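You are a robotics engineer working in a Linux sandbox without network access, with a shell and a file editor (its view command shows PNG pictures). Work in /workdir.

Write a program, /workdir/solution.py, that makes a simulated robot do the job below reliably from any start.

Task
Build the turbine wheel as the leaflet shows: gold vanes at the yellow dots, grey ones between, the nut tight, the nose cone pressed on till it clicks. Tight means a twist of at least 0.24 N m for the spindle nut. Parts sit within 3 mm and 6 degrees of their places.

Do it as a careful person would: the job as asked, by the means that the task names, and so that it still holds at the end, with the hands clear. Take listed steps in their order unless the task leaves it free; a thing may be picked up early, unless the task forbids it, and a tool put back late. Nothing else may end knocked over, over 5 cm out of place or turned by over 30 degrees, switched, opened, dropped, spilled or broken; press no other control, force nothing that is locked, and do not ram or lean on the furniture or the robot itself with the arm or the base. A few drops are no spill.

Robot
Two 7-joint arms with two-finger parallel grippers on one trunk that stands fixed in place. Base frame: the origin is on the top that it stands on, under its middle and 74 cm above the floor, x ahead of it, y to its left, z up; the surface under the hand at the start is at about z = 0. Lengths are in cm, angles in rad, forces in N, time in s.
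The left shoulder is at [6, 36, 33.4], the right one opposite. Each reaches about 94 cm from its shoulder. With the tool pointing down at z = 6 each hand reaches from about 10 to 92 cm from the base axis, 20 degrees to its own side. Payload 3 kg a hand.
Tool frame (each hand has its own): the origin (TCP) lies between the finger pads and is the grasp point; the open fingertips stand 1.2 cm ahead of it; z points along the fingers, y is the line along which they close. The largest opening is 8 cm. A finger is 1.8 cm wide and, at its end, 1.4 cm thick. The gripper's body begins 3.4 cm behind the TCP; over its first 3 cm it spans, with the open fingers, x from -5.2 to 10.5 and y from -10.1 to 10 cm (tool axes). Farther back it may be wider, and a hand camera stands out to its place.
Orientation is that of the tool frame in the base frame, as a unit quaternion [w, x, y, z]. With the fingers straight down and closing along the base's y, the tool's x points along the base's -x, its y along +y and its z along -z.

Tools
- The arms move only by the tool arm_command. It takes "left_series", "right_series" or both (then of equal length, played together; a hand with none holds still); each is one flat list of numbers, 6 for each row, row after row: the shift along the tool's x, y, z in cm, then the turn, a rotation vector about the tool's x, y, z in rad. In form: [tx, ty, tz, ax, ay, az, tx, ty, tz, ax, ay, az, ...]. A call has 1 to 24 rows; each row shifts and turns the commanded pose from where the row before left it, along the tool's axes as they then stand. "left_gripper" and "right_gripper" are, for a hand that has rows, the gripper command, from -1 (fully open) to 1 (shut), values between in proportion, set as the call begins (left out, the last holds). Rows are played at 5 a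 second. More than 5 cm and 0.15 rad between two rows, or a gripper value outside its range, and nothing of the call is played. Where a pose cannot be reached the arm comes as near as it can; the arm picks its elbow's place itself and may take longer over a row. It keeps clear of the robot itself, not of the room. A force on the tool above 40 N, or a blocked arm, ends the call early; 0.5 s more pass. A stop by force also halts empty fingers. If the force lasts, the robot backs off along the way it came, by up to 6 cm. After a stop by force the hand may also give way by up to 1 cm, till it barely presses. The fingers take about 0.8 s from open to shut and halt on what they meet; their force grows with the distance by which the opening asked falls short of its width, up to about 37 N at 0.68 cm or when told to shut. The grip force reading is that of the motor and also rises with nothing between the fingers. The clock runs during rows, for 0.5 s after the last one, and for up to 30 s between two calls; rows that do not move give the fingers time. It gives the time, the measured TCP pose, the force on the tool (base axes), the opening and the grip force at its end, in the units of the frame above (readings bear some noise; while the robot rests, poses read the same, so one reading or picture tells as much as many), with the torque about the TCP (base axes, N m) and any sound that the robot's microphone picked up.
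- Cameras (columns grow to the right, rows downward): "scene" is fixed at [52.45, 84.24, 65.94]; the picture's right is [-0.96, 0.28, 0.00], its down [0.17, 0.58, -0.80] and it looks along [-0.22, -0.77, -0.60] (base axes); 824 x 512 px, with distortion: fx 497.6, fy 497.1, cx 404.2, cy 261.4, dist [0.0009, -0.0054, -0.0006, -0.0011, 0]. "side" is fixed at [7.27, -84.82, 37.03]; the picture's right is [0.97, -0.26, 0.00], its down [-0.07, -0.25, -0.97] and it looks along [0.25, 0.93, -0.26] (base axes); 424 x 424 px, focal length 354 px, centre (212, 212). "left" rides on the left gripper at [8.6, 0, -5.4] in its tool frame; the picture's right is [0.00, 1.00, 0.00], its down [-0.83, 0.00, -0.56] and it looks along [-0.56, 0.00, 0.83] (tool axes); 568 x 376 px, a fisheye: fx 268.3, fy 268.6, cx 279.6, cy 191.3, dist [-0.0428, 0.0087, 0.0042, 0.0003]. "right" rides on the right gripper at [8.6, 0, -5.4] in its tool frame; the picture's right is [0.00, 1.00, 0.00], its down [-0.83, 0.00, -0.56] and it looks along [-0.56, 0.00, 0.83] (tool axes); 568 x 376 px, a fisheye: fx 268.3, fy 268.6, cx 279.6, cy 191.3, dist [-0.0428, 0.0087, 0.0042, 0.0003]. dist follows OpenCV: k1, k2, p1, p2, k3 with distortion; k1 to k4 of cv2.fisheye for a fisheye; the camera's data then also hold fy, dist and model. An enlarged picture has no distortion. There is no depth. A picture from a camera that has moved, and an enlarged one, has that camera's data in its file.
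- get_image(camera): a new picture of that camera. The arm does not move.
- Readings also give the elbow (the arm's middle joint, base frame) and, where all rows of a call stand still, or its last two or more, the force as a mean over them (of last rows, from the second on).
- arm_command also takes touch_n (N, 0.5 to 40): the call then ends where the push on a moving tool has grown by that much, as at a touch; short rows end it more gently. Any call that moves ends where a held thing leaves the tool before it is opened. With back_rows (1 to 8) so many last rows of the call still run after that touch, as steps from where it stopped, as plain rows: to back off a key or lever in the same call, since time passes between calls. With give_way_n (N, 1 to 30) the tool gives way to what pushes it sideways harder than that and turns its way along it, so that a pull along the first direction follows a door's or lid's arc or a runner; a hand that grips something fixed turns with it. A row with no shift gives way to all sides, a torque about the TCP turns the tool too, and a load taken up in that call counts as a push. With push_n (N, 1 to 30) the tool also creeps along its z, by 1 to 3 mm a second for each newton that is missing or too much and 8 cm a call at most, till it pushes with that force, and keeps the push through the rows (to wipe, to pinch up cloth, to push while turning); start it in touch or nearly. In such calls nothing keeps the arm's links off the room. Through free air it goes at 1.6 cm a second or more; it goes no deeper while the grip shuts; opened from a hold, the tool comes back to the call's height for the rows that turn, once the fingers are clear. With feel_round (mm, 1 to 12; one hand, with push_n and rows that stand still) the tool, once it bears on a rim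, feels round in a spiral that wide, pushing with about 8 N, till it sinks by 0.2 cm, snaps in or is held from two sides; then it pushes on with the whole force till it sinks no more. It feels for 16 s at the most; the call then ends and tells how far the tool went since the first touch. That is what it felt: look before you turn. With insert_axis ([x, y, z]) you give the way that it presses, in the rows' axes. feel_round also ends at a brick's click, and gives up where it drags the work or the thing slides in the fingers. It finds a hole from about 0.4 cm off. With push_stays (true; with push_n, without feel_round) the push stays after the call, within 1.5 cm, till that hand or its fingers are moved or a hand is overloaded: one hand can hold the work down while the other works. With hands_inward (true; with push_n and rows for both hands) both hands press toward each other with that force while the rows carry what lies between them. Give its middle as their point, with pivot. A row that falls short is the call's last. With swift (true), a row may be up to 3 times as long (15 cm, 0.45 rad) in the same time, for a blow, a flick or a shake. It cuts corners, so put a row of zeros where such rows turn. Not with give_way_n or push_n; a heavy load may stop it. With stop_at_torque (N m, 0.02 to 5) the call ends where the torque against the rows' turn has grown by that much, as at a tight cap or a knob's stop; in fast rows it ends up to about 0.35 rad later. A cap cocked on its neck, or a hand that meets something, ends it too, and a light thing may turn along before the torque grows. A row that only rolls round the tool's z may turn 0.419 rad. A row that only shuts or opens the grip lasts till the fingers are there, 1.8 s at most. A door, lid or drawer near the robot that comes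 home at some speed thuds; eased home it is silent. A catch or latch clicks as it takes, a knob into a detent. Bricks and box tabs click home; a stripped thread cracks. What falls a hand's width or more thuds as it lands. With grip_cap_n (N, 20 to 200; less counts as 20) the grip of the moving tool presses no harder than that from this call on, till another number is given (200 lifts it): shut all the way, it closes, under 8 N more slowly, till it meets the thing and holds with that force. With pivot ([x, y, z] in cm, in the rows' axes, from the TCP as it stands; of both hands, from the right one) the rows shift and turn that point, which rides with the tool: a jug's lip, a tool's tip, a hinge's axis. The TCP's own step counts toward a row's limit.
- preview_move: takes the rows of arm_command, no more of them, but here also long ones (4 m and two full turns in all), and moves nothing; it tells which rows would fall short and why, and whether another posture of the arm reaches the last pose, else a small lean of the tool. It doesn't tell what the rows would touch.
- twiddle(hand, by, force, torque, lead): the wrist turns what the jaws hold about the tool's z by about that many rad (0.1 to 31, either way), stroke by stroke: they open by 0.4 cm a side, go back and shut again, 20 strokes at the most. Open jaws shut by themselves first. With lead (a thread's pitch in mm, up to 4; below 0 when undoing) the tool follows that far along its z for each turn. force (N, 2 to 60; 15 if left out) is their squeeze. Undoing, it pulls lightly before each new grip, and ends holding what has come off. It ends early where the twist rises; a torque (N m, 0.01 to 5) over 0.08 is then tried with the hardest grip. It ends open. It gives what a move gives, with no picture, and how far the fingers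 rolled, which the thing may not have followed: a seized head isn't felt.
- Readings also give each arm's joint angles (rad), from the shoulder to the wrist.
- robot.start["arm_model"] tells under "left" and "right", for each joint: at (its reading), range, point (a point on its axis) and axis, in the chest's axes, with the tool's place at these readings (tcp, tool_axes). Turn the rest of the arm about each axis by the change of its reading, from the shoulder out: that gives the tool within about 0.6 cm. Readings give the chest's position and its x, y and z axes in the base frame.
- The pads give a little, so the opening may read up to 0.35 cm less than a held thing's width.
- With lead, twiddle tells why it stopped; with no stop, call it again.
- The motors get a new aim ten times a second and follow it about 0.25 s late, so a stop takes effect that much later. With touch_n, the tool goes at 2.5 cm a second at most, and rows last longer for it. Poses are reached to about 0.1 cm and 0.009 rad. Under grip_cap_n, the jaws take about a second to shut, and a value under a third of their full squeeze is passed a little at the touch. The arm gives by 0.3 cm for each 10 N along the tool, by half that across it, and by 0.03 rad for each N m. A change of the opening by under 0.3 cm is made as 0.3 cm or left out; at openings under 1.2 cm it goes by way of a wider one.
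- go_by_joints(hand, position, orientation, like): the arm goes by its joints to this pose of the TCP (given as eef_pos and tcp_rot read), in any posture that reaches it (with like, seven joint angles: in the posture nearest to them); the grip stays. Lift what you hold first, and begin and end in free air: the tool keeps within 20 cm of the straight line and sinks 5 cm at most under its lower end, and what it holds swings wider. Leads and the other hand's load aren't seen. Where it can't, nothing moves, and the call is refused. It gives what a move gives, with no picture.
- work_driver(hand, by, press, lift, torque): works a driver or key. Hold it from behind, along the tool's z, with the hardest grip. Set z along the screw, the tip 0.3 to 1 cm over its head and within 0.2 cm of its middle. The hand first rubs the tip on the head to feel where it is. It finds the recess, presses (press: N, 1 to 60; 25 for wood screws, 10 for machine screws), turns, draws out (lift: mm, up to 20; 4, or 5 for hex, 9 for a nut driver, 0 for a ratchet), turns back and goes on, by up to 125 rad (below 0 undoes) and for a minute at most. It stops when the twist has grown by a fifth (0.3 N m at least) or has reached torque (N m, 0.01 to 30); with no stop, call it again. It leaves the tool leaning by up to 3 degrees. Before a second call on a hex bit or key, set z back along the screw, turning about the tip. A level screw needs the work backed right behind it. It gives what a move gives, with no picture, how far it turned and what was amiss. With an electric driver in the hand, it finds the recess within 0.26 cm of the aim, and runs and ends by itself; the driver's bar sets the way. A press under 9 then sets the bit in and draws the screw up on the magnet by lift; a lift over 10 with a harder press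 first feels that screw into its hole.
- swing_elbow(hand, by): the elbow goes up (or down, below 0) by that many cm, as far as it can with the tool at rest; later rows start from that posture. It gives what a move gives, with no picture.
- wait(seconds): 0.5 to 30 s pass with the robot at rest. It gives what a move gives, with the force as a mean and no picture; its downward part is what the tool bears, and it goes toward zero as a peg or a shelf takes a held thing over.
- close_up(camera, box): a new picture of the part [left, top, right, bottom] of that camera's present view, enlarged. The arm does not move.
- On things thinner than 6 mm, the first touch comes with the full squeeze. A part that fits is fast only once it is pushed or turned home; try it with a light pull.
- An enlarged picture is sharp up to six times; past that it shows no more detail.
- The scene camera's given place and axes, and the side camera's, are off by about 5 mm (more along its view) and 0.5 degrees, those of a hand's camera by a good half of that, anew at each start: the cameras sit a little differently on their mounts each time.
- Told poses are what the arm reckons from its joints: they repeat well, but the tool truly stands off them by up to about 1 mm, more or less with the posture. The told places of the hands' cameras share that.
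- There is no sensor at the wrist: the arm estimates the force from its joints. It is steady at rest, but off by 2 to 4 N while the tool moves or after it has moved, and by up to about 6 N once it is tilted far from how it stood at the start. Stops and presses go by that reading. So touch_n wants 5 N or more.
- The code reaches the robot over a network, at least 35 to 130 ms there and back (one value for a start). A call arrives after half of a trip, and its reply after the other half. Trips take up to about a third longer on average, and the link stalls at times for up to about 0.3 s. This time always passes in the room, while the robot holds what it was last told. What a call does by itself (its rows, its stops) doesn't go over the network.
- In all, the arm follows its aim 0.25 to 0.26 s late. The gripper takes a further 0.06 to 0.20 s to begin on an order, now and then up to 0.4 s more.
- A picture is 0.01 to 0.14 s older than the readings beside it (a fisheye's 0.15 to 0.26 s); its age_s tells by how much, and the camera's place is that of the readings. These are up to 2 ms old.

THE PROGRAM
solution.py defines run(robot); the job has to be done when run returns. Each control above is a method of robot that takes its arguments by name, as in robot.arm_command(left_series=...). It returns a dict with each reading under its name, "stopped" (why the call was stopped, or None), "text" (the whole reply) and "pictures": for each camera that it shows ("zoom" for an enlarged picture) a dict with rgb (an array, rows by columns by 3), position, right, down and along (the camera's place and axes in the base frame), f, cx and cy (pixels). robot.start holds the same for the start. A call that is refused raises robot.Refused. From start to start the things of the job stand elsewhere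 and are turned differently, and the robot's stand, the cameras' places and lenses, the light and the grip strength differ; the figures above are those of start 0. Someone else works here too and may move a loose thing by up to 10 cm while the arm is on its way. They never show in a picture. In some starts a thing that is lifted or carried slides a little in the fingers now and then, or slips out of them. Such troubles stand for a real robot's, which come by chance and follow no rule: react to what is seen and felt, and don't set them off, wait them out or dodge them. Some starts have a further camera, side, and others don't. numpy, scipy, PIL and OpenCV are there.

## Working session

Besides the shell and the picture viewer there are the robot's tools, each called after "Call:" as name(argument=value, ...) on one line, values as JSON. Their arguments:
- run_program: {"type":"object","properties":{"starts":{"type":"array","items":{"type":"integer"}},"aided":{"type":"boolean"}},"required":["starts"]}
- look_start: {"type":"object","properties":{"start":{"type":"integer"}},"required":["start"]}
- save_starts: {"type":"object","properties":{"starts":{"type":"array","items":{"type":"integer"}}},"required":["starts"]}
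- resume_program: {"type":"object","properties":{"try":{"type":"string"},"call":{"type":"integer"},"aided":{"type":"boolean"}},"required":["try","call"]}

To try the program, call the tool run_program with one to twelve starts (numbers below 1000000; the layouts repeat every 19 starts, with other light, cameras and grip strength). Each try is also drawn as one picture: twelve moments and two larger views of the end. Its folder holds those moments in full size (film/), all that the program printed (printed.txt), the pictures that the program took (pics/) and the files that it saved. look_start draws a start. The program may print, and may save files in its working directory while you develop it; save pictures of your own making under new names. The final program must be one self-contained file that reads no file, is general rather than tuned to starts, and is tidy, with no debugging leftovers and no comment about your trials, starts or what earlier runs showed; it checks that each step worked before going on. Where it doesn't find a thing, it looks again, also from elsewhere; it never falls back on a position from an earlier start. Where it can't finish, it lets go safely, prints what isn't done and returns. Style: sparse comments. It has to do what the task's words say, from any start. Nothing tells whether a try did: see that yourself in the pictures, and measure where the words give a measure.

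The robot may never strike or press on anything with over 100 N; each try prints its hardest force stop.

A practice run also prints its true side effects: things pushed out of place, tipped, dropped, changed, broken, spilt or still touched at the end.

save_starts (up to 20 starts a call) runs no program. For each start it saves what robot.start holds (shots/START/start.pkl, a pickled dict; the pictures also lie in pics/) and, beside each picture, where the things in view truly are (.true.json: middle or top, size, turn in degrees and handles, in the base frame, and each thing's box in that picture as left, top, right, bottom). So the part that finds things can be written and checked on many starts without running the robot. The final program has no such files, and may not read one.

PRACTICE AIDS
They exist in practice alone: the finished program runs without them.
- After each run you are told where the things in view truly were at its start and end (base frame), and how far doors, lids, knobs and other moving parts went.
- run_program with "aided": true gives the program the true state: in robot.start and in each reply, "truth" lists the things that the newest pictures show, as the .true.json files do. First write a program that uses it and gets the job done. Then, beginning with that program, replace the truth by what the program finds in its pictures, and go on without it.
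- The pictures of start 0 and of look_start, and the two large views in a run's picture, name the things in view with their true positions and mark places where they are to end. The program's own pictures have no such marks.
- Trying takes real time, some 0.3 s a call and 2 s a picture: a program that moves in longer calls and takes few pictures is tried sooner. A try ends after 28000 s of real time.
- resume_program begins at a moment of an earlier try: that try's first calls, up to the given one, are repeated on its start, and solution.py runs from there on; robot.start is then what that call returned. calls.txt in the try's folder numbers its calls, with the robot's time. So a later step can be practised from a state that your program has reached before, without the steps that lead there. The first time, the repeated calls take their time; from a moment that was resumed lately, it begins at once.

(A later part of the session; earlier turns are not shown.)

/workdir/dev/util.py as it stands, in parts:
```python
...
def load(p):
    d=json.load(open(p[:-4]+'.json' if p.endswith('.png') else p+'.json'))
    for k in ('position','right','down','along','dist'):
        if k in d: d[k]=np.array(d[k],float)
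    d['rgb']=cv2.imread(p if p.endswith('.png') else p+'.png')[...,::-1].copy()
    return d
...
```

```bash
cd /workdir && grep -n "==\|!!\|REFUSED" runs/027_start7/trace.txt | cut -c1-230 | head -150
```

```text
15:== calibrate [] cpu 1
66:== make_room [] cpu 11
68:== move_aside [] cpu 11
69:== take [('grey vane', 'right', array([23.811, 12.791]), np.float64(0.0))] cpu 12
80:== set_aside ['right'] cpu 12
90:== make_room [] cpu 14
92:== move_aside [] cpu 14
93:== take [('cover plate', 'left', array([12.232, -1.291]), np.float64(0.0))] cpu 14
109:== set_aside ['left'] cpu 15
120:== make_room [] cpu 17
122:== move_aside [] cpu 17
123:== take [('gold vane', 'right', array([ 21.826, -11.109]), np.float64(0.0))] cpu 17
128:  REFUSED right go_by_joints it found no way there; nothing moved q [ 0.377 -0.965 -0.609  2.594 -0.604  1.304 -0.374] to [ 2.022 -1.56  -1.218  2.935 -1.223  1.631  0.075] [ 22.298 -13.666  21.   ]
139:== set_aside ['right'] cpu 17
150:== make_room [] cpu 19
152:== move_aside [] cpu 19
153:== take [('gold vane', 'right', array([ 39.557, -16.499]), np.float64(0.0))] cpu 19
164:== set_aside ['right'] cpu 20
166:  REFUSED right go_by_joints it found no way there; nothing moved q [ 1.48  -0.421 -0.695  2.918 -0.97   0.251 -1.803] to [ 1.632  0.241 -0.84   2.626 -2.675 -0.394 -1.725] [ 22.003 -15.003   9.4  ]
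167:  REFUSED right go_by_joints it found no way there; nothing moved q [ 1.48  -0.421 -0.695  2.918 -0.97   0.251 -1.803] to [ 1.556 -0.09  -0.768  2.772 -1.822 -0.071 -1.764] [23.437 -2.7   15.509]
170:  REFUSED right go_by_joints it found no way there; nothing moved q [ 1.578 -0.093 -0.787  2.77  -1.845 -0.065 -1.744] to [ 1.632  0.241 -0.84   2.626 -2.675 -0.394 -1.725] [ 22.003 -15.003   9.4  ]
183:== make_room [] cpu 23
185:== add ['sleeve'] cpu 23
187:== take [('sleeve', 'right', array([ 8.629, 11.096]), np.float64(0.0))] cpu 23
198:== fit_in ['right'] cpu 23
210:== inspect ['right', 'sleeve'] cpu 24
216:== add ['sleeve'] cpu 24
218:== add ['disc'] cpu 24
220:== take [('disc', 'right', array([46.8  , 32.917]), np.float64(0.0))] cpu 24
231:!! SETBACK the disc slipped out of the fingers
236:== add ['disc'] cpu 27
238:== take [('disc', 'left', array([47.109, 33.   ]), np.float64(0.0))] cpu 27
253:== fit_in ['left'] cpu 28
265:== inspect ['left', 'disc'] cpu 28
271:== add ['disc'] cpu 28
273:== add ['gold vane'] cpu 28
275:== take [('gold vane', 'left', array([ 28.28 , -21.026]), np.float64(0.0))] cpu 29
286:== fit_in ['left'] cpu 29
297:== inspect ['left', 'gold vane'] cpu 29
303:== add ['gold vane'] cpu 30
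305:== take [('gold vane', 'right', array([30.895, 23.874]), np.float64(0.0))] cpu 30
310:  REFUSED right go_by_joints it found no way there; nothing moved q [-1.208 -0.4   -0.037  2.248 -0.017  1.    -0.787] to [-1.644 -1.155 -0.013  2.263 -0.344  1.058 -0.975] [ -1.174 -62.35   74.577]
322:== fit_in ['right'] cpu 31
333:== inspect ['right', 'gold vane'] cpu 32
339:== add ['gold vane'] cpu 32
341:== take [('gold vane', 'left', array([ 22.18 , -15.095]), np.float64(0.0))] cpu 32
358:== fit_in ['left'] cpu 33
370:== inspect ['left', 'gold vane'] cpu 33
376:== add ['gold vane'] cpu 33
378:== move_aside [] cpu 34
379:== take [('gold vane', 'right', array([11.547, 18.861]), np.float64(0.0))] cpu 34
394:== set_aside ['right'] cpu 34
397:  REFUSED right go_by_joints it found no way there; nothing moved q [ 1.684 -0.503 -0.723  2.723 -1.707  0.52  -2.602] to [ 1.628  0.237 -0.792  2.613 -2.68  -0.394 -1.675] [ 21.28  -13.764   9.48 ]
399:  REFUSED right go_by_joints it found no way there; nothing moved q [ 1.599 -0.124 -0.698  2.663 -2.199  0.056 -2.124] to [ 1.628  0.237 -0.792  2.613 -2.68  -0.394 -1.675] [ 21.28  -13.764   9.48 ]
412:== add ['gold vane'] cpu 38
414:== take [('gold vane', 'left', array([ 22.127, -15.057]), np.float64(0.0))] cpu 38
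418:  REFUSED left go_by_joints it found no way there; nothing moved q [-1.642 -0.4   -0.049  2.25  -0.028  1.002 -0.777] to [-2.194 -1.532 -0.055  2.25  -0.477  1.212 -1.1  ] [-7.309 37.328 78.855]
431:== fit_in ['left'] cpu 39
442:== inspect ['left', 'gold vane'] cpu 40
448:== add ['gold vane'] cpu 40
450:== move_aside [] cpu 40
451:== take [('gold vane', 'right', array([19.694, 26.709]), np.float64(0.0))] cpu 40
468:== set_aside ['right'] cpu 41
471:  REFUSED right go_by_joints it found no way there; nothing moved q [ 1.52  -0.422 -0.567  2.813 -1.435  0.438 -0.216] to [ 1.817  0.207 -0.941  2.685 -2.669 -0.37  -2.175] [ 19.019 -15.012   9.48 ]
472:  REFUSED right go_by_joints it found no way there; nothing moved q [ 1.52  -0.422 -0.567  2.813 -1.435  0.438 -0.216] to [ 1.669 -0.107 -0.754  2.749 -2.052  0.034 -1.196] [21.56  -1.688 15.235]
475:  REFUSED right go_by_joints it found no way there; nothing moved q [ 1.609 -0.098 -0.693  2.742 -2.077  0.021 -1.164] to [ 1.817  0.207 -0.941  2.685 -2.669 -0.37  -2.175] [ 19.019 -15.012   9.48 ]
488:== add ['gold vane'] cpu 46
490:== take [('gold vane', 'left', array([ 19.121, -15.058]), np.float64(0.0))] cpu 46
504:== fit_in ['left'] cpu 47
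517:== inspect ['left', 'gold vane'] cpu 47
523:== add ['gold vane'] cpu 47
525:== move_aside [] cpu 48
526:== take [('gold vane', 'left', array([  4.409, -13.096]), np.float64(0.3))] cpu 48
539:!! SETBACK the gold vane slipped out of the fingers
546:== add ['gold vane'] cpu 50
548:== move_aside [] cpu 50
549:== take [('gold vane', 'left', array([  4.256, -13.001]), np.float64(0.0))] cpu 50
552:  REFUSED left go_by_joints it found no way there; nothing moved q [ 1.403 -0.361 -0.026  2.384  0.41   1.026  1.703] to [ 1.368  0.34   0.233  2.341 -0.169  0.476 -3.25 ] [  3.548 -15.503   9.401]
554:  REFUSED left go_by_joints it found no way there; nothing moved q [ 1.391 -0.009  0.098  2.361  0.124  0.75  -0.778] to [ 1.368  0.34   0.233  2.341 -0.169  0.476 -3.25 ] [  3.548 -15.503   9.401]
556:  REFUSED left go_by_joints it found no way there; nothing moved q [ 1.361  0.073  0.185  2.328  0.003  0.728 -2.032] to [ 1.368  0.34   0.233  2.341 -0.169  0.476 -3.25 ] [  3.548 -15.503   9.401]
557:!! SETBACK the robot finds no way for the left arm
558:== add ['gold vane'] cpu 50
560:== move_aside [] cpu 50
561:== take [('gold vane', 'left', array([  4.256, -13.001]), np.float64(0.0))] cpu 50
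564:  REFUSED left go_by_joints it found no way there; nothing moved q [ 1.361  0.072  0.185  2.328  0.003  0.728 -2.03 ] to [ 1.032  0.393  0.546  2.327 -0.418  0.512 -3.075] [  3.548 -15.503   9.401]
566:  REFUSED left go_by_joints it found no way there; nothing moved q [ 1.164  0.094  0.408  2.302 -0.11   0.771 -2.63 ] to [ 1.032  0.393  0.546  2.327 -0.418  0.512 -3.075] [  3.548 -15.503   9.401]
568:  REFUSED left go_by_joints it found no way there; nothing moved q [ 1.164  0.096  0.407  2.3   -0.11   0.771 -2.628] to [ 1.032  0.393  0.546  2.327 -0.418  0.512 -3.075] [  3.548 -15.503   9.401]
569:!! SETBACK the robot finds no way for the left arm
570:== add ['gold vane'] cpu 50
572:== move_aside [] cpu 50
573:== take [('gold vane', 'left', array([  4.256, -13.001]), np.float64(0.0))] cpu 50
576:  REFUSED left go_by_joints it found no way there; nothing moved q [ 1.164  0.096  0.408  2.3   -0.11   0.771 -2.628] to [ 0.713  0.519  0.851  2.299 -0.715  0.606 -2.875] [  3.548 -15.503   9.401]
578:  REFUSED left go_by_joints it found no way there; nothing moved q [ 1.164  0.096  0.408  2.3   -0.11   0.771 -2.628] to [ 0.713  0.519  0.851  2.299 -0.715  0.606 -2.875] [  3.548 -15.503   9.401]
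580:  REFUSED left go_by_joints it found no way there; nothing moved q [ 1.164  0.096  0.408  2.3   -0.11   0.771 -2.628] to [ 0.713  0.519  0.851  2.299 -0.715  0.606 -2.875] [  3.548 -15.503   9.401]
581:!! SETBACK the robot finds no way for the left arm
582:== add ['gold vane'] cpu 50
584:== move_aside [] cpu 51
585:== take [('gold vane', 'left', array([  4.256, -13.001]), np.float64(0.0))] cpu 51
588:  REFUSED left go_by_joints it found no way there; nothing moved q [ 1.164  0.096  0.408  2.3   -0.11   0.771 -2.628] to [ 1.683  0.33  -0.059  2.343  0.043  0.469 -3.4  ] [  3.548 -15.503   9.401]
590:  REFUSED left go_by_joints it found no way there; nothing moved q [ 1.25   0.099  0.351  2.293 -0.028  0.768 -3.019] to [ 1.683  0.33  -0.059  2.343  0.043  0.469 -3.4  ] [  3.548 -15.503   9.401]
592:  REFUSED left go_by_joints it found no way there; nothing moved q [ 1.248  0.099  0.351  2.293 -0.028  0.768 -3.018] to [ 1.683  0.33  -0.059  2.343  0.043  0.469 -3.4  ] [  3.548 -15.503   9.401]
593:!! SETBACK the robot finds no way for the left arm
594:== add ['gold vane'] cpu 51
596:== move_aside [] cpu 51
597:== take [('gold vane', 'left', array([  4.256, -13.001]), np.float64(0.0))] cpu 51
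609:== set_aside ['left'] cpu 51
611:  REFUSED left go_by_joints it found no way there; nothing moved q [ 1.401 -0.309  0.058  2.464  0.021  0.991  1.972] to [ 2.202  0.227 -0.673  2.595  0.367  0.399  1.725] [10.723 -7.328  9.46 ]
613:  REFUSED left go_by_joints it found no way there; nothing moved q [ 1.689 -0.038 -0.195  2.529  0.202  0.695  1.845] to [ 2.202  0.227 -0.673  2.595  0.367  0.399  1.725] [10.723 -7.328  9.46 ]
614:  REFUSED left go_by_joints it found no way there; nothing moved q [ 1.689 -0.038 -0.195  2.529  0.202  0.695  1.845] to [ 1.945  0.094 -0.434  2.562  0.285  0.547  1.785] [ 8.465 -8.164 13.181]
616:  REFUSED left go_by_joints it found no way there; nothing moved q [ 1.679 -0.087 -0.188  2.515  0.176  0.754  1.869] to [ 2.202  0.227 -0.673  2.595  0.367  0.399  1.725] [10.723 -7.328  9.46 ]
617:  REFUSED left go_by_joints it found no way there; nothing moved q [ 1.679 -0.087 -0.188  2.515  0.176  0.754  1.869] to [ 1.94   0.07  -0.431  2.555  0.272  0.576  1.797] [ 8.201 -8.358 14.175]
619:  REFUSED left go_by_joints it found no way there; nothing moved q [ 1.679 -0.087 -0.188  2.515  0.176  0.754  1.869] to [ 2.202  0.227 -0.673  2.595  0.367  0.399  1.725] [10.723 -7.328  9.46 ]
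620:  REFUSED left go_by_joints it found no way there; nothing moved q [ 1.679 -0.087 -0.188  2.515  0.176  0.754  1.869] to [ 1.94   0.07  -0.431  2.555  0.272  0.576  1.797] [ 8.201 -8.358 14.175]
621:!! SETBACK the robot finds no way for the left arm
622:== set_aside ['left'] cpu 51
624:  REFUSED left go_by_joints it found no way there; nothing moved q [ 1.679 -0.087 -0.188  2.515  0.176  0.754  1.869] to [ 1.896  0.187 -0.398  2.603  0.193  0.378  1.85 ] [10.723 -7.328  9.46 ]
626:  REFUSED left go_by_joints it found no way there; nothing moved q [ 1.679 -0.087 -0.188  2.515  0.176  0.754  1.869] to [ 1.896  0.187 -0.398  2.603  0.193  0.378  1.85 ] [10.723 -7.328  9.46 ]
628:  REFUSED left go_by_joints it found no way there; nothing moved q [ 1.679 -0.087 -0.188  2.515  0.176  0.754  1.869] to [ 1.896  0.187 -0.398  2.603  0.193  0.378  1.85 ] [10.723 -7.328  9.46 ]
629:!! SETBACK the robot finds no way for the left arm
630:== set_aside ['left'] cpu 52
632:  REFUSED left go_by_joints it found no way there; nothing moved q [ 1.679 -0.087 -0.188  2.515  0.176  0.754  1.869] to [ 1.595  0.171 -0.122  2.607  0.054  0.371  1.95 ] [10.723 -7.328  9.46 ]
634:  REFUSED left go_by_joints it found no way there; nothing moved q [ 1.651 -0.099 -0.178  2.532  0.052  0.73   1.96 ] to [ 1.595  0.171 -0.122  2.607  0.054  0.371  1.95 ] [10.723 -7.328  9.46 ]
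636:  REFUSED left go_by_joints it found no way there; nothing moved q [ 1.651 -0.099 -0.178  2.531  0.054  0.731  1.96 ] to [ 1.595  0.171 -0.122  2.607  0.054  0.371  1.95 ] [10.723 -7.328  9.46 ]
637:!! SETBACK the robot finds no way for the left arm
638:== set_aside ['left'] cpu 52
640:  REFUSED left go_by_joints it found no way there; nothing moved q [ 1.651 -0.099 -0.178  2.531  0.054  0.731  1.96 ] to [-0.84  -0.249  2.38   2.59   0.437  0.411  1.675] [10.723 -7.328  9.46 ]
641:  REFUSED left go_by_joints it found no way there; nothing moved q [ 1.651 -0.099 -0.178  2.531  0.054  0.731  1.96 ] to [ 0.405 -0.174  1.101  2.56   0.246  0.571  1.817] [ 10.37  -10.334  20.542]
643:  REFUSED left go_by_joints it found no way there; nothing moved q [ 1.023 -0.136  0.466  2.545  0.152  0.651  1.89 ] to [ 0.405 -0.174  1.101  2.56   0.246  0.571  1.817] [ 10.37  -10.334  20.542]
645:  REFUSED left go_by_joints it found no way there; nothing moved q [ 0.716 -0.154  0.782  2.552  0.199  0.609  1.855] to [ 0.405 -0.174  1.101  2.56   0.246  0.571  1.817] [ 10.37  -10.334  20.542]
646:  REFUSED left go_by_joints it found no way there; nothing moved q [ 0.716 -0.154  0.782  2.552  0.199  0.609  1.855] to [ 0.193 -0.341  1.317  2.54   0.472  0.661  1.65 ] [10.934 -9.878 21.   ]
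647:  REFUSED left go_by_joints it found no way there; nothing moved q [ 0.716 -0.154  0.782  2.552  0.199  0.609  1.855] to [ 0.455 -0.247  1.05   2.546  0.335  0.635  1.752] [ 10.338 -10.351  22.557]
648:  REFUSED left go_by_joints it found no way there; nothing moved q [ 0.716 -0.154  0.782  2.552  0.199  0.609  1.855] to [ 0.14  -0.542  1.344  2.535  0.706  0.883  1.475] [10.723 -7.328 21.   ]
649:  REFUSED left go_by_joints it found no way there; nothing moved q [ 0.716 -0.154  0.782  2.552  0.199  0.609  1.855] to [ 0.428 -0.348  1.063  2.543  0.452  0.746  1.665] [10.359 -9.054 23.701]
650:!! SETBACK the robot finds no way for the left arm
651:== set_aside ['left'] cpu 52
653:  REFUSED left go_by_joints it found no way there; nothing moved q [ 0.716 -0.154  0.782  2.552  0.199  0.609  1.855] to [ 2.309  0.037 -0.838  2.61   0.054  0.513  1.95 ] [10.723 -7.328 14.46 ]
664:== add ['gold vane'] cpu 54
666:== take [('gold vane', 'right', array([12.874, -6.193]), np.float64(0.0))] cpu 55
682:== fit_in ['right'] cpu 55
683:  REFUSED right go_by_joints it found no way there; nothing moved q [ 0.744  0.276  0.806  2.552  2.658 -0.443 -1.682] to [ 0.633 -0.452  0.794  2.675  1.687  0.495 -0.716] [14.464 10.179 28.987]
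684:  REFUSED right go_by_joints it found no way there; nothing moved q [ 0.744  0.276  0.806  2.552  2.658 -0.443 -1.682] to [ 0.689 -0.088  0.8    2.614  2.172  0.026 -1.199] [17.302  5.423 18.578]
699:== inspect ['right', 'gold vane'] cpu 55
705:== add ['gold vane'] cpu 56
707:== add ['grey vane'] cpu 56
732:== take [('grey vane', 'right', array([25.128, 14.955]), np.float64(0.0))] cpu 64
743:== fit_in ['right'] cpu 65
755:== inspect ['right', 'grey vane'] cpu 65
761:== add ['grey vane'] cpu 65
763:== take [('grey vane', 'right', array([16.231, 12.615]), np.float64(0.0))] cpu 66
775:== fit_in ['right'] cpu 66
```

```bash
cd /workdir && grep -n "==\|!!\|REFUSED" runs/027_start7/trace.txt | cut -c1-210 | sed -n '150,400p' | grep -v "== add\|== inspect"
```

```text
775:== fit_in ['right'] cpu 66
795:== take [('grey vane', 'left', array([ 32.084, -13.828]), np.float64(0.0))] cpu 67
811:== fit_in ['left'] cpu 67
831:== move_aside [] cpu 68
832:== take [('grey vane', 'left', array([ 10.707, -15.184]), np.float64(0.0))] cpu 68
844:== set_aside ['left'] cpu 69
846:  REFUSED left go_by_joints it found no way there; nothing moved q [ 1.415  0.377  0.052  2.262 -0.047  0.51  -2.909] to [ 2.468  0.043 -0.993  2.615  0.062  0.503  1.95 ] [10.722 -7.325 14.45 ]
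848:  REFUSED left go_by_joints it found no way there; nothing moved q [ 1.848  0.202 -0.382  2.436 -0.026  0.508 -0.461] to [ 2.468  0.043 -0.993  2.615  0.062  0.503  1.95 ] [10.722 -7.325 14.45 ]
850:  REFUSED left go_by_joints it found no way there; nothing moved q [ 2.056  0.115 -0.59   2.522 -0.012  0.508  0.764] to [ 2.468  0.043 -0.993  2.615  0.062  0.503  1.95 ] [10.722 -7.325 14.45 ]
852:  REFUSED left go_by_joints it found no way there; nothing moved q [ 2.072  0.068 -0.607  2.567 -0.014  0.506  1.377] to [ 2.468  0.043 -0.993  2.615  0.062  0.503  1.95 ] [10.722 -7.325 14.45 ]
854:  REFUSED left go_by_joints it found no way there; nothing moved q [ 2.07   0.049 -0.604  2.588  0.003  0.508  1.67 ] to [ 2.468  0.043 -0.993  2.615  0.062  0.503  1.95 ] [10.722 -7.325 14.45 ]
856:  REFUSED left go_by_joints it found no way there; nothing moved q [ 2.103 -0.157 -0.651  2.567 -0.178  0.703  1.963] to [ 2.468  0.043 -0.993  2.615  0.062  0.503  1.95 ] [10.722 -7.325 14.45 ]
858:  REFUSED left go_by_joints it found no way there; nothing moved q [ 2.101 -0.155 -0.649  2.566 -0.176  0.703  1.962] to [ 2.468  0.043 -0.993  2.615  0.062  0.503  1.95 ] [10.722 -7.325 14.45 ]
859:!! SETBACK the robot finds no way for the left arm
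860:== set_aside ['left'] cpu 69
862:  REFUSED left go_by_joints it found no way there; nothing moved q [ 2.101 -0.155 -0.649  2.566 -0.176  0.703  1.962] to [-0.674 -0.043  2.149  2.615  0.062  0.503  1.95 ] [10.722 -7.325 14.45 ]
864:  REFUSED left go_by_joints it found no way there; nothing moved q [ 0.723 -0.096  0.74   2.588 -0.061  0.606  1.953] to [-0.674 -0.043  2.149  2.615  0.062  0.503  1.95 ] [10.722 -7.325 14.45 ]
865:  REFUSED left go_by_joints it found no way there; nothing moved q [ 0.723 -0.096  0.74   2.588 -0.061  0.606  1.953] to [ 0.025 -0.069  1.444  2.601  0.     0.555  1.951] [11.685 -7.405 15.905]
867:  REFUSED left go_by_joints it found no way there; nothing moved q [ 0.38  -0.079  1.084  2.594 -0.04   0.581  1.96 ] to [ 0.025 -0.069  1.444  2.601  0.     0.555  1.951] [11.685 -7.405 15.905]
869:  REFUSED left go_by_joints it found no way there; nothing moved q [ 0.508 -0.22   0.967  2.569  0.134  0.7    1.82 ] to [-0.674 -0.043  2.149  2.615  0.062  0.503  1.95 ] [10.722 -7.325 14.45 ]
870:  REFUSED left go_by_joints it found no way there; nothing moved q [ 0.508 -0.22   0.967  2.569  0.134  0.7    1.82 ] to [-0.083 -0.131  1.558  2.592  0.098  0.602  1.885] [12.058 -6.752 15.615]
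872:  REFUSED left go_by_joints it found no way there; nothing moved q [ 0.225 -0.173  1.25   2.583  0.108  0.642  1.857] to [-0.083 -0.131  1.558  2.592  0.098  0.602  1.885] [12.058 -6.752 15.615]
874:  REFUSED left go_by_joints it found no way there; nothing moved q [ 0.346 -0.281  1.127  2.559  0.234  0.745  1.758] to [-0.674 -0.043  2.149  2.615  0.062  0.503  1.95 ] [10.722 -7.325 14.45 ]
875:  REFUSED left go_by_joints it found no way there; nothing moved q [ 0.346 -0.281  1.127  2.559  0.234  0.745  1.758] to [-0.164 -0.162  1.638  2.587  0.148  0.624  1.854] [12.344 -6.292 15.119]
877:  REFUSED left go_by_joints it found no way there; nothing moved q [ 0.096 -0.22   1.379  2.576  0.187  0.679  1.805] to [-0.164 -0.162  1.638  2.587  0.148  0.624  1.854] [12.344 -6.292 15.119]
878:!! SETBACK the robot finds no way for the left arm
879:== set_aside ['left'] cpu 69
881:  REFUSED left go_by_joints it found no way there; nothing moved q [-0.143 -0.761  0.6    2.543 -0.101  0.869  1.689] to [-0.367 -1.296 -0.193  2.505 -0.402  1.072  1.575] [25.194 56.87  63.725]
886:  REFUSED left go_by_joints it found no way there; nothing moved q [ 0.579 -0.482 -0.353  2.529 -1.335  0.286 -0.75 ] to [ 1.986  0.272 -0.694  2.541 -2.707 -0.418 -2.75 ] [10.713  7.31   9.45 ]
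887:  REFUSED left go_by_joints it found no way there; nothing moved q [ 0.579 -0.482 -0.353  2.529 -1.335  0.286 -0.75 ] to [ 1.283 -0.105 -0.524  2.535 -2.021 -0.066 -1.75 ] [32.545 -2.631 23.741]
890:  REFUSED left go_by_joints it found no way there; nothing moved q [ 1.243 -0.099 -0.482  2.524 -2.061 -0.073 -1.7  ] to [ 1.986  0.272 -0.694  2.541 -2.707 -0.418 -2.75 ] [10.713  7.31   9.45 ]
891:  REFUSED left go_by_joints it found no way there; nothing moved q [ 1.243 -0.099 -0.482  2.524 -2.061 -0.073 -1.7  ] to [ 1.615  0.087 -0.588  2.533 -2.384 -0.245 -2.225] [18.389 -0.864 14.651]
909:== take [('grey vane', 'left', array([12.91 ,  5.993]), np.float64(0.0))] cpu 73
922:== fit_in ['left'] cpu 74
923:!! SETBACK no seat is in reach with this hold on the grey vane
924:== set_aside ['left'] cpu 74
938:== take [('grey vane', 'left', array([12.906,  6.04 ]), np.float64(0.0))] cpu 76
951:== fit_in ['left'] cpu 77
952:  REFUSED left go_by_joints it found no way there; nothing moved q [ 2.087  0.281 -0.801  2.546 -2.663 -0.445 -2.798] to [ 1.817 -0.053 -1.015  2.369 -1.165  0.155 -1.125] [42.498 -9.215 31.   ]
953:  REFUSED left go_by_joints it found no way there; nothing moved q [ 2.087  0.281 -0.801  2.546 -2.663 -0.445 -2.798] to [ 1.952  0.114 -0.908  2.457 -1.914 -0.145 -1.962] [21.162 -9.738 18.786]
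956:  REFUSED left go_by_joints it found no way there; nothing moved q [ 1.881  0.105 -0.834  2.454 -1.939 -0.136 -1.939] to [ 1.817 -0.053 -1.015  2.369 -1.165  0.155 -1.125] [42.498 -9.215 31.   ]
957:  REFUSED left go_by_joints it found no way there; nothing moved q [ 1.881  0.105 -0.834  2.454 -1.939 -0.136 -1.939] to [ 1.849  0.026 -0.924  2.411 -1.552  0.009 -1.532] [ 31.723 -12.122  25.482]
979:== move_aside [] cpu 78
980:== take [('grey vane', 'left', array([ 21.162, -25.009]), np.float64(0.0))] cpu 79
992:== set_aside ['left'] cpu 79
1004:== take [('grey vane', 'left', array([ 19.244, -15.128]), np.float64(0.0))] cpu 83
1016:== fit_in ['left'] cpu 84
1017:!! SETBACK no seat is in reach with this hold on the grey vane
1020:== fit_in ['left'] cpu 84
1021:!! SETBACK no seat is in reach with this hold on the grey vane
1022:== set_aside ['left'] cpu 84
1035:== take [('grey vane', 'left', array([ 21.896, -15.048]), np.float64(0.0))] cpu 86
1046:== fit_in ['left'] cpu 87
1066:== move_aside [] cpu 87
1067:== take [('grey vane', 'right', array([ 3.414, 22.91 ]), np.float64(0.75))] cpu 94
1085:!! SETBACK the grey vane slipped out of the fingers
1094:== move_aside [] cpu 98
1095:== take [('grey vane', 'right', array([ 7.407, 18.465]), np.float64(0.0))] cpu 98
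1107:== set_aside ['right'] cpu 98
1119:== take [('grey vane', 'right', array([13.049, 11.91 ]), np.float64(0.0))] cpu 106
1130:== fit_in ['right'] cpu 106
1152:== take [('cover plate', 'right', array([37.194, 14.927]), np.float64(0.0))] cpu 108
1164:== fit_in ['right'] cpu 109
1186:== take [('washer', 'right', array([ 23.641, -42.492]), np.float64(0.0))] cpu 110
1189:  REFUSED right go_by_joints it found no way there; nothing moved q [ 0.665 -0.178 -0.253  2.761  1.415  0.072 -2.578] to [ 0.552 -0.24  -0.755  2.863  2.782 -0.482 -1.95 ] [ 23.641 -42.492  14.37 ]
1191:  REFUSED right go_by_joints it found no way there; nothing moved q [ 0.845 -0.405 -0.74   2.74   2.224 -0.443 -2.47 ] to [ 0.552 -0.24  -0.755  2.863  2.782 -0.482 -1.95 ] [ 23.641 -42.492  14.37 ]
1193:  REFUSED right go_by_joints it found no way there; nothing moved q [ 1.466  0.456 -1.504  2.836  1.693  0.361 -1.834] to [ 2.101  1.323 -2.281  2.935  1.143  1.174 -1.175] [ 38.726 -41.741  31.   ]
1194:!! SETBACK the robot finds no way for the right arm
1197:== take [('washer', 'right', array([ 23.641, -42.492]), np.float64(0.0))] cpu 111
1205:!! SETBACK the right arm cannot go on from this posture
1208:== take [('washer', 'right', array([ 23.569, -42.334]), np.float64(0.0))] cpu 111
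1215:!! SETBACK the right arm cannot go on from this posture
1218:== take [('washer', 'right', array([ 23.535, -42.333]), np.float64(0.0))] cpu 112
1225:!! SETBACK the right arm cannot go on from this posture
1228:== take [('washer', 'right', array([ 23.534, -42.333]), np.float64(0.0))] cpu 112
1236:!! SETBACK the right arm cannot go on from this posture
1239:== take [('washer', 'right', array([ 23.517, -42.237]), np.float64(0.0))] cpu 112
1246:!! SETBACK the right arm cannot go on from this posture
1249:== take [('washer', 'right', array([ 23.514, -42.243]), np.float64(0.0))] cpu 113
1256:!! SETBACK the right arm cannot go on from this posture
1259:== take [('washer', 'right', array([ 23.504, -42.25 ]), np.float64(0.0))] cpu 113
1266:!! SETBACK the right arm cannot go on from this posture
1269:== take [('washer', 'right', array([ 23.528, -42.279]), np.float64(0.0))] cpu 114
1277:!! SETBACK the right arm cannot go on from this posture
1280:== take [('washer', 'right', array([ 23.539, -42.289]), np.float64(0.0))] cpu 114
1288:!! SETBACK the right arm cannot go on from this posture
1291:== move_aside [] cpu 115
1292:== take [('washer', 'left', array([ 23.533, -42.218]), np.float64(0.3))] cpu 115
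1296:!! SETBACK no free way for the left arm
1299:== move_aside [] cpu 116
1300:== take [('washer', 'left', array([ 23.533, -42.218]), np.float64(0.3))] cpu 116
1305:  REFUSED left go_by_joints it found no way there; nothing moved q [ 1.023  0.883 -0.084  1.014  0.216  1.41   1.262] to [1.278 1.098 0.036 0.982 0.304 0.99  1.725] [ 23.533 -42.218   9.597]
1307:  REFUSED left go_by_joints it found no way there; nothing moved q [ 1.025  0.883 -0.084  1.014  0.216  1.408  1.262] to [1.278 1.098 0.036 0.982 0.304 0.99  1.725] [ 23.533 -42.218   9.597]
1309:  REFUSED left go_by_joints it found no way there; nothing moved q [ 1.025  0.887 -0.084  1.009  0.216  1.412  1.264] to [1.278 1.098 0.036 0.982 0.304 0.99  1.725] [ 23.533 -42.218   9.597]
1310:!! SETBACK the robot finds no way for the left arm
1313:== move_aside [] cpu 117
1314:== take [('washer', 'left', array([ 23.533, -42.218]), np.float64(0.3))] cpu 117
1317:  REFUSED left go_by_joints it found no way there; nothing moved q [ 1.025  0.887 -0.084  1.009  0.216  1.41   1.264] to [ 1.479  1.132 -0.339  0.957  0.683  1.068  1.6  ] [ 23.533 -42.218   9.597]
1319:  REFUSED left go_by_joints it found no way there; nothing moved q [ 1.248  0.949 -0.225  0.935  0.436  1.344  1.457] to [ 1.479  1.132 -0.339  0.957  0.683  1.068  1.6  ] [ 23.533 -42.218   9.597]
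1321:  REFUSED left go_by_joints it found no way there; nothing moved q [ 1.248  0.949 -0.225  0.934  0.436  1.344  1.456] to [ 1.479  1.132 -0.339  0.957  0.683  1.068  1.6  ] [ 23.533 -42.218   9.597]
1322:!! SETBACK the robot finds no way for the left arm
```

```bash
cd /workdir && grep -n "==\|!!\|REFUSED" runs/027_start11/trace.txt | cut -c1-210 | grep -v "== add\|== inspect"; cat dev/hops.py dev/hops2.py
```

```text
15:== calibrate [] cpu 1
83:== make_room [] cpu 15
85:== move_aside [] cpu 15
86:== take [('gold vane', 'left', array([41.312, 42.461]), np.float64(0.0))] cpu 16
98:!! SETBACK the fingers missed the gold vane
103:== make_room [] cpu 17
105:== move_aside [] cpu 17
106:== take [('gold vane', 'left', array([18.384, 40.746]), np.float64(0.9))] cpu 18
117:== set_aside ['left'] cpu 18
128:== make_room [] cpu 23
130:== move_aside [] cpu 24
131:== move_aside [] cpu 25
132:== take [('gold vane', 'right', array([26.715, 15.053]), np.float64(0.0))] cpu 25
146:== set_aside ['right'] cpu 25
160:== make_room [] cpu 29
162:== move_aside [] cpu 29
163:== move_aside [] cpu 30
164:== take [('grey vane', 'left', array([39.076, 33.978]), np.float64(0.3))] cpu 31
176:== set_aside ['left'] cpu 31
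187:== make_room [] cpu 38
189:== move_aside [] cpu 39
190:== move_aside [] cpu 40
191:== take [('gold vane', 'right', array([42.784,  9.839]), np.float64(0.0))] cpu 40
206:== set_aside ['right'] cpu 40
216:== make_room [] cpu 44
218:== move_aside [] cpu 44
221:== take [('sleeve', 'left', array([13.493, 60.614]), np.float64(0.0))] cpu 45
235:== fit_in ['left'] cpu 46
236:  REFUSED left go_by_joints it found no way there; nothing moved q [-0.499  0.225 -0.93   2.662 -2.632 -0.391 -0.871] to [ 0.411 -0.409 -1.057  2.815 -1.869  0.36  -0.911] [41.909 53.43  19.036]
259:== take [('disc', 'left', array([50.965, 57.049]), np.float64(0.0))] cpu 46
270:== fit_in ['left'] cpu 47
292:== take [('gold vane', 'right', array([34.03 , -6.059]), np.float64(0.0))] cpu 48
305:== fit_in ['right'] cpu 48
324:== take [('gold vane', 'right', array([12.928, 15.113]), np.float64(0.0))] cpu 49
337:== fit_in ['right'] cpu 49
357:== take [('gold vane', 'right', array([ 7.023, 20.938]), np.float64(0.0))] cpu 50
368:== fit_in ['right'] cpu 50
388:== take [('gold vane', 'right', array([16.222, -1.553]), np.float64(0.0))] cpu 51
399:== fit_in ['right'] cpu 51
419:== take [('gold vane', 'left', array([41.409, 49.694]), np.float64(0.2))] cpu 52
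434:== fit_in ['left'] cpu 52
437:  REFUSED left go_by_joints it found no way there; nothing moved q [-0.496 -0.068  0.133  2.662 -1.155  0.152 -0.616] to [-0.234  0.132 -0.     2.62  -2.697 -0.481  0.925] [32.511 34.653 12.1  ]
438:  REFUSED left go_by_joints it found no way there; nothing moved q [-0.496 -0.068  0.133  2.662 -1.155  0.152 -0.616] to [-0.365  0.032  0.066  2.641 -1.926 -0.165  0.154] [46.411 36.568 15.396]
441:  REFUSED left go_by_joints it found no way there; nothing moved q [-0.482  0.019  0.171  2.681 -1.777 -0.161 -0.007] to [-0.234  0.132 -0.     2.62  -2.697 -0.481  0.925] [32.511 34.653 12.1  ]
461:== move_aside [] cpu 53
462:== take [('gold vane', 'left', array([25.047, 52.705]), np.float64(0.0))] cpu 53
475:== set_aside ['left'] cpu 53
476:  REFUSED left go_by_joints it found no way there; nothing moved q [-1.592  0.183  1.047  2.74   2.67  -0.349 -2.297] to [-1.137 -0.638  0.885  2.824  1.694  0.645 -1.174] [45.941 48.74  25.988]
477:  REFUSED left go_by_joints it found no way there; nothing moved q [-1.592  0.183  1.047  2.74   2.67  -0.349 -2.297] to [-1.364 -0.227  0.966  2.782  2.182  0.148 -1.735] [36.569 57.998 16.263]
483:  REFUSED left go_by_joints it found no way there; nothing moved q [-0.164 -0.637  0.808  2.81   1.728  0.635 -0.794] to [ 0.336  0.168  0.894  2.714  2.759 -0.344 -1.55 ] [16.372 14.988  9.44 ]
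485:  REFUSED left go_by_joints it found no way there; nothing moved q [ 0.063 -0.243  0.88   2.766  2.232  0.154 -1.148] to [ 0.336  0.168  0.894  2.714  2.759 -0.344 -1.55 ] [16.372 14.988  9.44 ]
499:== move_aside [] cpu 61
500:== take [('gold vane', 'right', array([18.976, 14.975]), np.float64(0.0))] cpu 61
514:== set_aside ['right'] cpu 61
526:== move_aside [] cpu 63
527:== take [('gold vane', 'right', array([18.976, 14.962]), np.float64(0.0))] cpu 63
538:== set_aside ['right'] cpu 63
550:== move_aside [] cpu 66
551:== take [('gold vane', 'right', array([18.962, 15.005]), np.float64(0.0))] cpu 66
562:== set_aside ['right'] cpu 66
574:== move_aside [] cpu 68
575:== take [('gold vane', 'right', array([18.903, 14.998]), np.float64(0.0))] cpu 68
586:== set_aside ['right'] cpu 68
598:== move_aside [] cpu 70
599:== take [('gold vane', 'right', array([18.926, 14.986]), np.float64(0.0))] cpu 70
610:== set_aside ['right'] cpu 71
622:== move_aside [] cpu 73
623:== take [('gold vane', 'right', array([18.911, 14.954]), np.float64(0.0))] cpu 73
634:== set_aside ['right'] cpu 73
646:== move_aside [] cpu 75
647:== take [('gold vane', 'right', array([18.908, 14.954]), np.float64(0.0))] cpu 75
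658:== set_aside ['right'] cpu 76
670:== move_aside [] cpu 78
671:== take [('gold vane', 'right', array([18.962, 14.922]), np.float64(0.0))] cpu 78
682:== set_aside ['right'] cpu 78
694:== move_aside [] cpu 80
695:== take [('gold vane', 'right', array([18.888, 14.934]), np.float64(0.0))] cpu 80
706:== set_aside ['right'] cpu 80
718:== move_aside [] cpu 82
719:== take [('gold vane', 'right', array([18.916, 15.012]), np.float64(0.0))] cpu 82
730:== set_aside ['right'] cpu 82
742:== move_aside [] cpu 84
743:== take [('gold vane', 'right', array([18.865, 14.956]), np.float64(0.0))] cpu 84
754:== set_aside ['right'] cpu 85
766:== move_aside [] cpu 87
767:== take [('gold vane', 'right', array([18.877, 14.986]), np.float64(0.0))] cpu 87
778:== set_aside ['right'] cpu 87
790:== move_aside [] cpu 89
791:== take [('gold vane', 'right', array([18.959, 15.004]), np.float64(0.0))] cpu 89
802:!! SETBACK the gold vane slipped out of the fingers
810:== move_aside [] cpu 91
811:== take [('gold vane', 'right', array([13.946, 16.655]), np.float64(0.0))] cpu 91
818:!! SETBACK the gold vane is not where it was
826:== move_aside [] cpu 93
827:== take [('gold vane', 'right', array([14.038, 16.331]), np.float64(0.0))] cpu 93
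835:!! SETBACK the right arm cannot go on from this posture
838:== move_aside [] cpu 93
839:== take [('gold vane', 'right', array([14.372, 16.636]), np.float64(0.0))] cpu 93
845:!! SETBACK the gold vane is not where it was
853:== move_aside [] cpu 95
854:== take [('gold vane', 'right', array([13.98 , 16.632]), np.float64(0.0))] cpu 96
861:!! SETBACK the gold vane is not where it was
869:== move_aside [] cpu 97
870:== take [('gold vane', 'right', array([13.93 , 16.671]), np.float64(0.0))] cpu 98
882:== set_aside ['right'] cpu 99
894:== move_aside [] cpu 101
895:== take [('gold vane', 'right', array([18.954, 14.7  ]), np.float64(0.0))] cpu 101
907:!! SETBACK the fingers missed the gold vane
914:== move_aside [] cpu 103
915:== take [('gold vane', 'right', array([19.106, 14.552]), np.float64(0.0))] cpu 103
927:!! SETBACK the fingers missed the gold vane
934:== move_aside [] cpu 105
935:== take [('gold vane', 'right', array([19.108, 14.498]), np.float64(0.0))] cpu 105
941:!! SETBACK the gold vane is not where it was
948:== move_aside [] cpu 107
949:== take [('gold vane', 'right', array([19.047, 14.686]), np.float64(0.0))] cpu 107
961:!! SETBACK the fingers missed the gold vane
968:== move_aside [] cpu 109
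969:== take [('gold vane', 'right', array([19.192, 14.53 ]), np.float64(0.0))] cpu 109
981:!! SETBACK the fingers missed the gold vane
988:== move_aside [] cpu 111
989:== take [('gold vane', 'right', array([19.154, 14.712]), np.float64(0.0))] cpu 111
1001:!! SETBACK the fingers missed the gold vane
1008:== move_aside [] cpu 113
1009:== take [('gold vane', 'right', array([19.275, 14.576]), np.float64(0.0))] cpu 113
1021:!! SETBACK the fingers missed the gold vane
1028:== move_aside [] cpu 115
1029:== take [('gold vane', 'right', array([19.568, 14.981]), np.float64(0.0))] cpu 116
1035:!! SETBACK the gold vane is not where it was
exec(open('/workdir/dev/load.py').read())
np.set_printoptions(precision=2,suppress=True,linewidth=220)
S=pickle.load(open('shots/0/start.pkl','rb')); A={n:Arm(n,S) for n in('left','right')}; room=Room([a.shoulder for a in A.values()])
def metrics(n,q,oq,op):
    a=A[n]; o=A['left' if n=='right' else 'right']; B=a.balls(q); O=o.balls(oq); T=a.tool(q); bx=hand_boxes(op)
    own=norm(B[...,:4,None,:3]-B[...,None,9:,:3])-B[...,:4,None,3]-B[...,None,9:,3]
    return np.array([ball_gap(B[:,4:13],room.body).min(),box_gap(T,bx,room.body,9),own.min(),ball_gap(B[:,:13],O).min(),box_gap(T,bx,O,9),a.slack(q).min(),ball_gap(B[:,4:8],np.zeros((0,4))).min()*0+(norm(B[:,6:8,None,:3]-B[:,None,13:,:3])-B[:,6:8,None,3]-B[:,None,13:,3]).min()])
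ok=[];seen=set()
print('linkbody handbody own link-other hand-other slack hand-fore')
for r in sys.argv[1:]:
    for n,q0,q1,oq,q2,op in pickle.load(open(f'{r}/hops.pkl','rb')):
        q=np.linspace(q0,q1,40); m=metrics(n,q,oq,op)
        if q2 is not None:
            ok.append(m)
            if abs(q2-q1).max()>0.3: print('DIFF',r[-9:],n,q1,q2)
        elif tuple(q1.round(1)) not in seen:
            seen.add(tuple(q1.round(1))); T=A[n].tool(q)[:,:3,3]
            print(r[-7:],n[0],'path',m,'end',metrics(n,q[-1:],oq,op)[:6],'q0',q0,'q1',q1,'tcp',T[-1].round())
ok=np.array(ok); print(len(ok),'ok; lowest:\n',np.sort(ok,0)[:6])
exec(open('/workdir/dev/load.py').read())
np.set_printoptions(precision=2,suppress=True,linewidth=220)
S=pickle.load(open('shots/0/start.pkl','rb')); A={n:Arm(n,S) for n in('left','right')}
seen=set()
print('tilt0 tilt1 maxtilt dev-from-slerp dq ')
for r in sys.argv[1:]:
    for n,q0,q1,oq,q2,op in pickle.load(open(f'{r}/hops.pkl','rb')):
        q=np.linspace(q0,q1,40); T=A[n].tool(q); g=T[:,2,:3]; gl=np.linspace(g[0],g[-1],40); gl/=norm(gl)[:,None]
        t=np.arccos(-T[:,2,2].clip(-1,1)); d=np.arccos((g*gl).sum(1).clip(-1,1)).max()
        m=np.array([t[0],t[-1],t.max(),d,abs(q1-q0).max()])
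        loaded=min(abs(op-w) for w in(2.55,2.25,3.3,3.7,4.73,4.32,3.54,5.41))<0.04
        if q2 is not None:
            if loaded and d>0.03: print('   ok',r[-7:],n[0],m,op,q0[3:],q1[3:])
        elif loaded and tuple(q1.round(0)) not in seen:
            seen.add(tuple(q1.round(0))); print(r[-7:],n[0],m,op,q1)
```

```bash
cd /workdir && cat dev/lay.py; python3 -c "
import pickle,numpy as np
L=pickle.load(open('dev/layouts.pkl','rb'))
print(type(L)); 
k=list(L)[0] if isinstance(L,dict) else 0
print(L[k])
"; grep -h "^stand" runs/02*/trace.txt | cut -c1-60; grep -n preview runs/027_start7/calls.txt | tail -3 | cut -c1-400
```

```text
import sys; sys.path.insert(0,'dev')
from util import *
import pickle
S=4
tiles=[]; out={}
for i in range(19):
    T=json.load(open(f'shots/{i}/pics/000_scene.true.json'))['things']
    p=load(f'shots/{i}/pics/000_scene')
    o=ortho(p,[35,0,0.8],[0,-1,0],[1,0,0],70,0.25)
    f=o.astype(float); blue=((f[...,2]>1.5*f[...,0])&(f[...,2]>1.25*f[...,1])).astype(np.uint8)
    k=cv2.getStructuringElement(cv2.MORPH_ELLIPSE,(51,51)).astype(np.float32); sc=cv2.filter2D(blue.astype(np.float32),-1,k); sc[:200]=0; sc[330:]=0
    v,u=np.unravel_index(sc.argmax(),sc.shape); st=np.array([35+70-v*0.25,70-u*0.25])
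    im=np.ascontiguousarray(o[...,::-1]); px=lambda x,y:(int((70-y)*4),int((105-x)*4))
    cv2.circle(im,px(*st),39,(255,255,0),1)
    for s in (1,-1): cv2.circle(im,px(6,36*s),40,(0,0,255),2); cv2.circle(im,px(6,36*s),108,(0,0,255),1)
    vs=[]
    for t in T:
        x,y,_=t['centre']; a=np.radians(t['yaw'])
        if 'vane' in t['name']:
            cv2.arrowedLine(im,px(x,y),px(x+6*np.cos(a),y+6*np.sin(a)),(0,255,255) if 'gold' in t['name'] else (255,255,255),2,tipLength=0.3)
            vs.append((np.hypot(x-st[0],y-st[1]),min(np.hypot(x-6,y-36),np.hypot(x-6,y+36)),t['yaw'],np.sign(y-st[1])))
        else: cv2.circle(im,px(x,y),int(t['size'][0]*2),(255,0,255),2)
    vs=np.array(vs); print(i,st,'near stand',np.sort(vs[:,0])[:4].round(1),'near base',np.sort(vs[:,1])[:3].round(1),'yaw',np.abs(vs[:,2]).min(),np.abs(vs[:,2]).max(),(np.sign(vs[:,2])==vs[:,3]).sum())
    cv2.putText(im,str(i),(5,150),0,0.8,(0,255,255),2)
    tiles.append(cv2.resize(im[120:430],None,fx=0.85,fy=0.85,interpolation=cv2.INTER_AREA)); out[i]=dict(stand=st,things=T)
tiles.append(tiles[0]*0)
cv2.imwrite('dev/a.png',np.vstack([np.hstack(tiles[j*4:j*4+4]) for j in range(5)]))
pickle.dump(out,open('dev/layouts.pkl','wb'))
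<class 'dict'>
{'stand': array([39. ,  1.5]), 'things': [{'name': 'brass sleeve', 'centre': [45.7, 44.4, 0.8], 'size': [3.8, 3.8, 1.6], 'yaw': -49.0, 'tilt': 0, 'foot_top_z': [0.0, 1.6], 'box': [354, 444, 381, 474]}, {'name': 'turbine disc', 'centre': [47.7, 18.6, 2.1], 'size': [11.2, 11.2, 4.1], 'yaw': 90.0, 'tilt': 0, 'foot_top_z': [0.0, 4.1], 'box': [292, 312, 354, 364]}, {'name': 'gold turbine vane', 'centre': [23.7, 4.4, 1.1], 'size': [5.5, 2.6, 2.2], 'yaw': 67.0, 'tilt': 0, 'foot_top_z': [0.0, 2.2], 'box': [417, 256, 429, 280]}, {'name': 'grey turbine vane', 'centre': [24.1, 18.2, 1.1], 'size': [5.5, 2.6, 2.2], 'yaw': 117.0, 'tilt': 0, 'foot_top_z': [0.0, 2.2], 'box': [432, 298, 460, 324]}, {'name': 'gold turbine vane', 'centre': [30.2, 15.6, 1.1], 'size': [5.5, 2.6, 2.2], 'yaw': 81.0, 'tilt': 0, 'foot_top_z': [0.0, 2.2], 'box': [403, 293, 419, 321]}, {'name': 'grey turbine vane', 'centre': [36.1, 14.3, 1.1], 'size': [5.5, 2.6, 2.2], 'yaw': 101.0, 'tilt': 0, 'foot_top_z': [0.0, 2.2], 'box': [370, 295, 391, 323]}, {'name': 'gold turbine vane', 'centre': [35.0, 28.6, 1.1], 'size': [5.5, 2.6, 2.2], 'yaw': 54.0, 'tilt': 0, 'foot_top_z': [0.0, 2.2], 'box': [394, 344, 416, 378]}, {'name': 'grey turbine vane', 'centre': [11.5, 15.5, 1.1], 'size': [5.5, 2.6, 2.2], 'yaw': 126.0, 'tilt': 0, 'foot_top_z': [0.0, 2.2], 'box': [484, 278, 514, 301]}, {'name': 'gold turbine vane', 'centre': [18.1, -10.5, 1.1], 'size': [5.5, 2.6, 2.2], 'yaw': -117.0, 'tilt': 0, 'foot_top_z': [0.0, 2.2], 'box': [420, 218, 432, 238]}, {'name': 'grey turbine vane', 'centre': [25.9, -5.8, 1.1], 'size': [5.5, 2.6, 2.2], 'yaw': -109.0, 'tilt': 0, 'foot_top_z': [0.0, 2.2], 'box': [394, 233, 406, 254]}, {'name': 'gold turbine vane', 'centre': [47.4, -5.1, 1.1], 'size': [5.5, 2.6, 2.2], 'yaw': -127.0, 'tilt':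 0, 'foot_top_z': [0.0, 2.2], 'box': [296, 250, 318, 273]}, {'name': 'grey turbine vane', 'centre': [33.4, -13.5, 1.1], 'size': [5.5, 2.6, 2.2], 'yaw': -56.0, 'tilt': 0, 'foot_top_z': [0.0, 2.2], 'box': [348, 221, 371, 239]}, {'name': 'gold turbine vane', 'centre': [30.4, -24.6, 1.1], 'size': [5.5, 2.6, 2.2], 'yaw': -128.0, 'tilt': 0, 'foot_top_z': [0.0, 2.2], 'box': [355, 197, 371, 215]}, {'name': 'grey turbine vane', 'centre': [37.2, -29.1, 1.1], 'size': [5.5, 2.6, 2.2], 'yaw': -86.0, 'tilt': 0, 'foot_top_z': [0.0, 2.2], 'box': [324, 193, 338, 210]}, {'name': 'cover plate', 'centre': [47.4, -20.4, 1.0], 'size': [10.8, 10.8, 1.9], 'yaw': -8.0, 'tilt': 0, 'foot_top_z': [0.0, 1.9], 'box': [275, 216, 320, 242]}, {'name': 'thick washer', 'centre': [13.0, -18.9, 0.5], 'size': [4.4, 4.4, 0.9], 'yaw': -145.0, 'tilt': 0, 'foot_top_z': [0.0, 0.9], 'box': [425, 204, 442, 215]}]}
stand [37.498  0.027] -0.25091947615318766 [array([-0.103, -
stand [37.513  0.023] 0.001271881667421187 [array([-0.117, -
stand [32.481 24.998] 119.86762609854995 [array([ 0.088,  0.
stand [37.513 -0.028] 59.892084252830365 [array([-0.167,  0.
stand [27.519 -0.033] 120.16542007288275 [array([-0.542,  0.
stand [37.518  0.029] 0.1685049827033135 [array([-0.128, -0.
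stand [32.484 24.999] -0.050129596058026846 [array([0.073, 0
stand [27.525 -0.029] -0.0020281671189962456 [array([-0.508,
952:952 1480.3 s preview_move
958:958 1490.8 s preview_move
960:960 1492.0 s preview_move
```

```bash
cd /workdir && python3 dev/lay.py | cut -c1-130
```

```text
0 [39.   1.5] near stand [10.7 13.1 15.  15.6] near base [21.2 25.4 26.9] yaw 54.0 128.0 12
1 [37.  0.] near stand [12.6 13.3 13.7 14.5] near base [16.3 23.8 24.2] yaw 31.0 124.0 10
2 [38.25 -3.5 ] near stand [ 9.9 14.1 15.  18.2] near base [20.5 21.5 25.8] yaw 7.0 114.0 11
3 [38.   -0.25] near stand [12.3 13.4 14.3 15.2] near base [22.3 24.7 26.2] yaw 54.0 109.0 10
4 [37.25 10.  ] near stand [12.3 15.6 15.7 17. ] near base [20.3 24.6 26.4] yaw 15.0 160.0 10
5 [36.25 11.25] near stand [13.7 17.1 17.3 18.6] near base [19.5 24.4 27.9] yaw 2.0 149.0 10
6 [36.   -1.25] near stand [12.1 12.2 12.8 14.5] near base [18.1 19.6 27.2] yaw 28.0 119.0 10
7 [27.25  0.  ] near stand [12.2 13.4 14.4 16.9] near base [13.4 16.4 18.1] yaw 55.0 132.0 12
8 [31.5 -4.5] near stand [13.5 13.5 14.1 16.3] near base [21.2 24.8 25.5] yaw 9.0 133.0 10
9 [37.25 -5.75] near stand [11.4 11.4 13.8 16.9] near base [22.6 24.8 25.2] yaw 60.0 109.0 12
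10 [36.75  0.25] near stand [11.3 13.3 15.3 15.8] near base [22.4 27.  27. ] yaw 58.0 158.0 11
11 [32.   25.25] near stand [10.2 11.1 11.5 18.8] near base [11.4 13.4 18. ] yaw 70.0 130.0 11
12 [37.    0.75] near stand [12.5 14.1 14.3 14.9] near base [20.2 25.5 26. ] yaw 25.0 101.0 11
13 [32.  5.] near stand [13.  14.6 18.7 18.9] near base [13.9 18.8 20.8] yaw 55.0 179.0 11
14 [37.25 -9.5 ] near stand [10.8 12.  16.2 16.6] near base [15.2 19.3 21.8] yaw 4.0 167.0 9
15 [35.25 23.5 ] near stand [13.2 17.5 18.1 18.7] near base [11.4 13.4 21. ] yaw 58.0 117.0 12
16 [ 36.5  -10.75] near stand [12.6 14.  15.7 16.7] near base [15.4 21.6 25. ] yaw 42.0 174.0 11
17 [37.5  -0.75] near stand [11.3 12.8 16.4 17.5] near base [15.9 17.1 26.4] yaw 52.0 172.0 11
18 [36.75  0.5 ] near stand [11.7 11.8 13.2 15.1] near base [18.1 19.3 29.1] yaw 51.0 109.0 11
```

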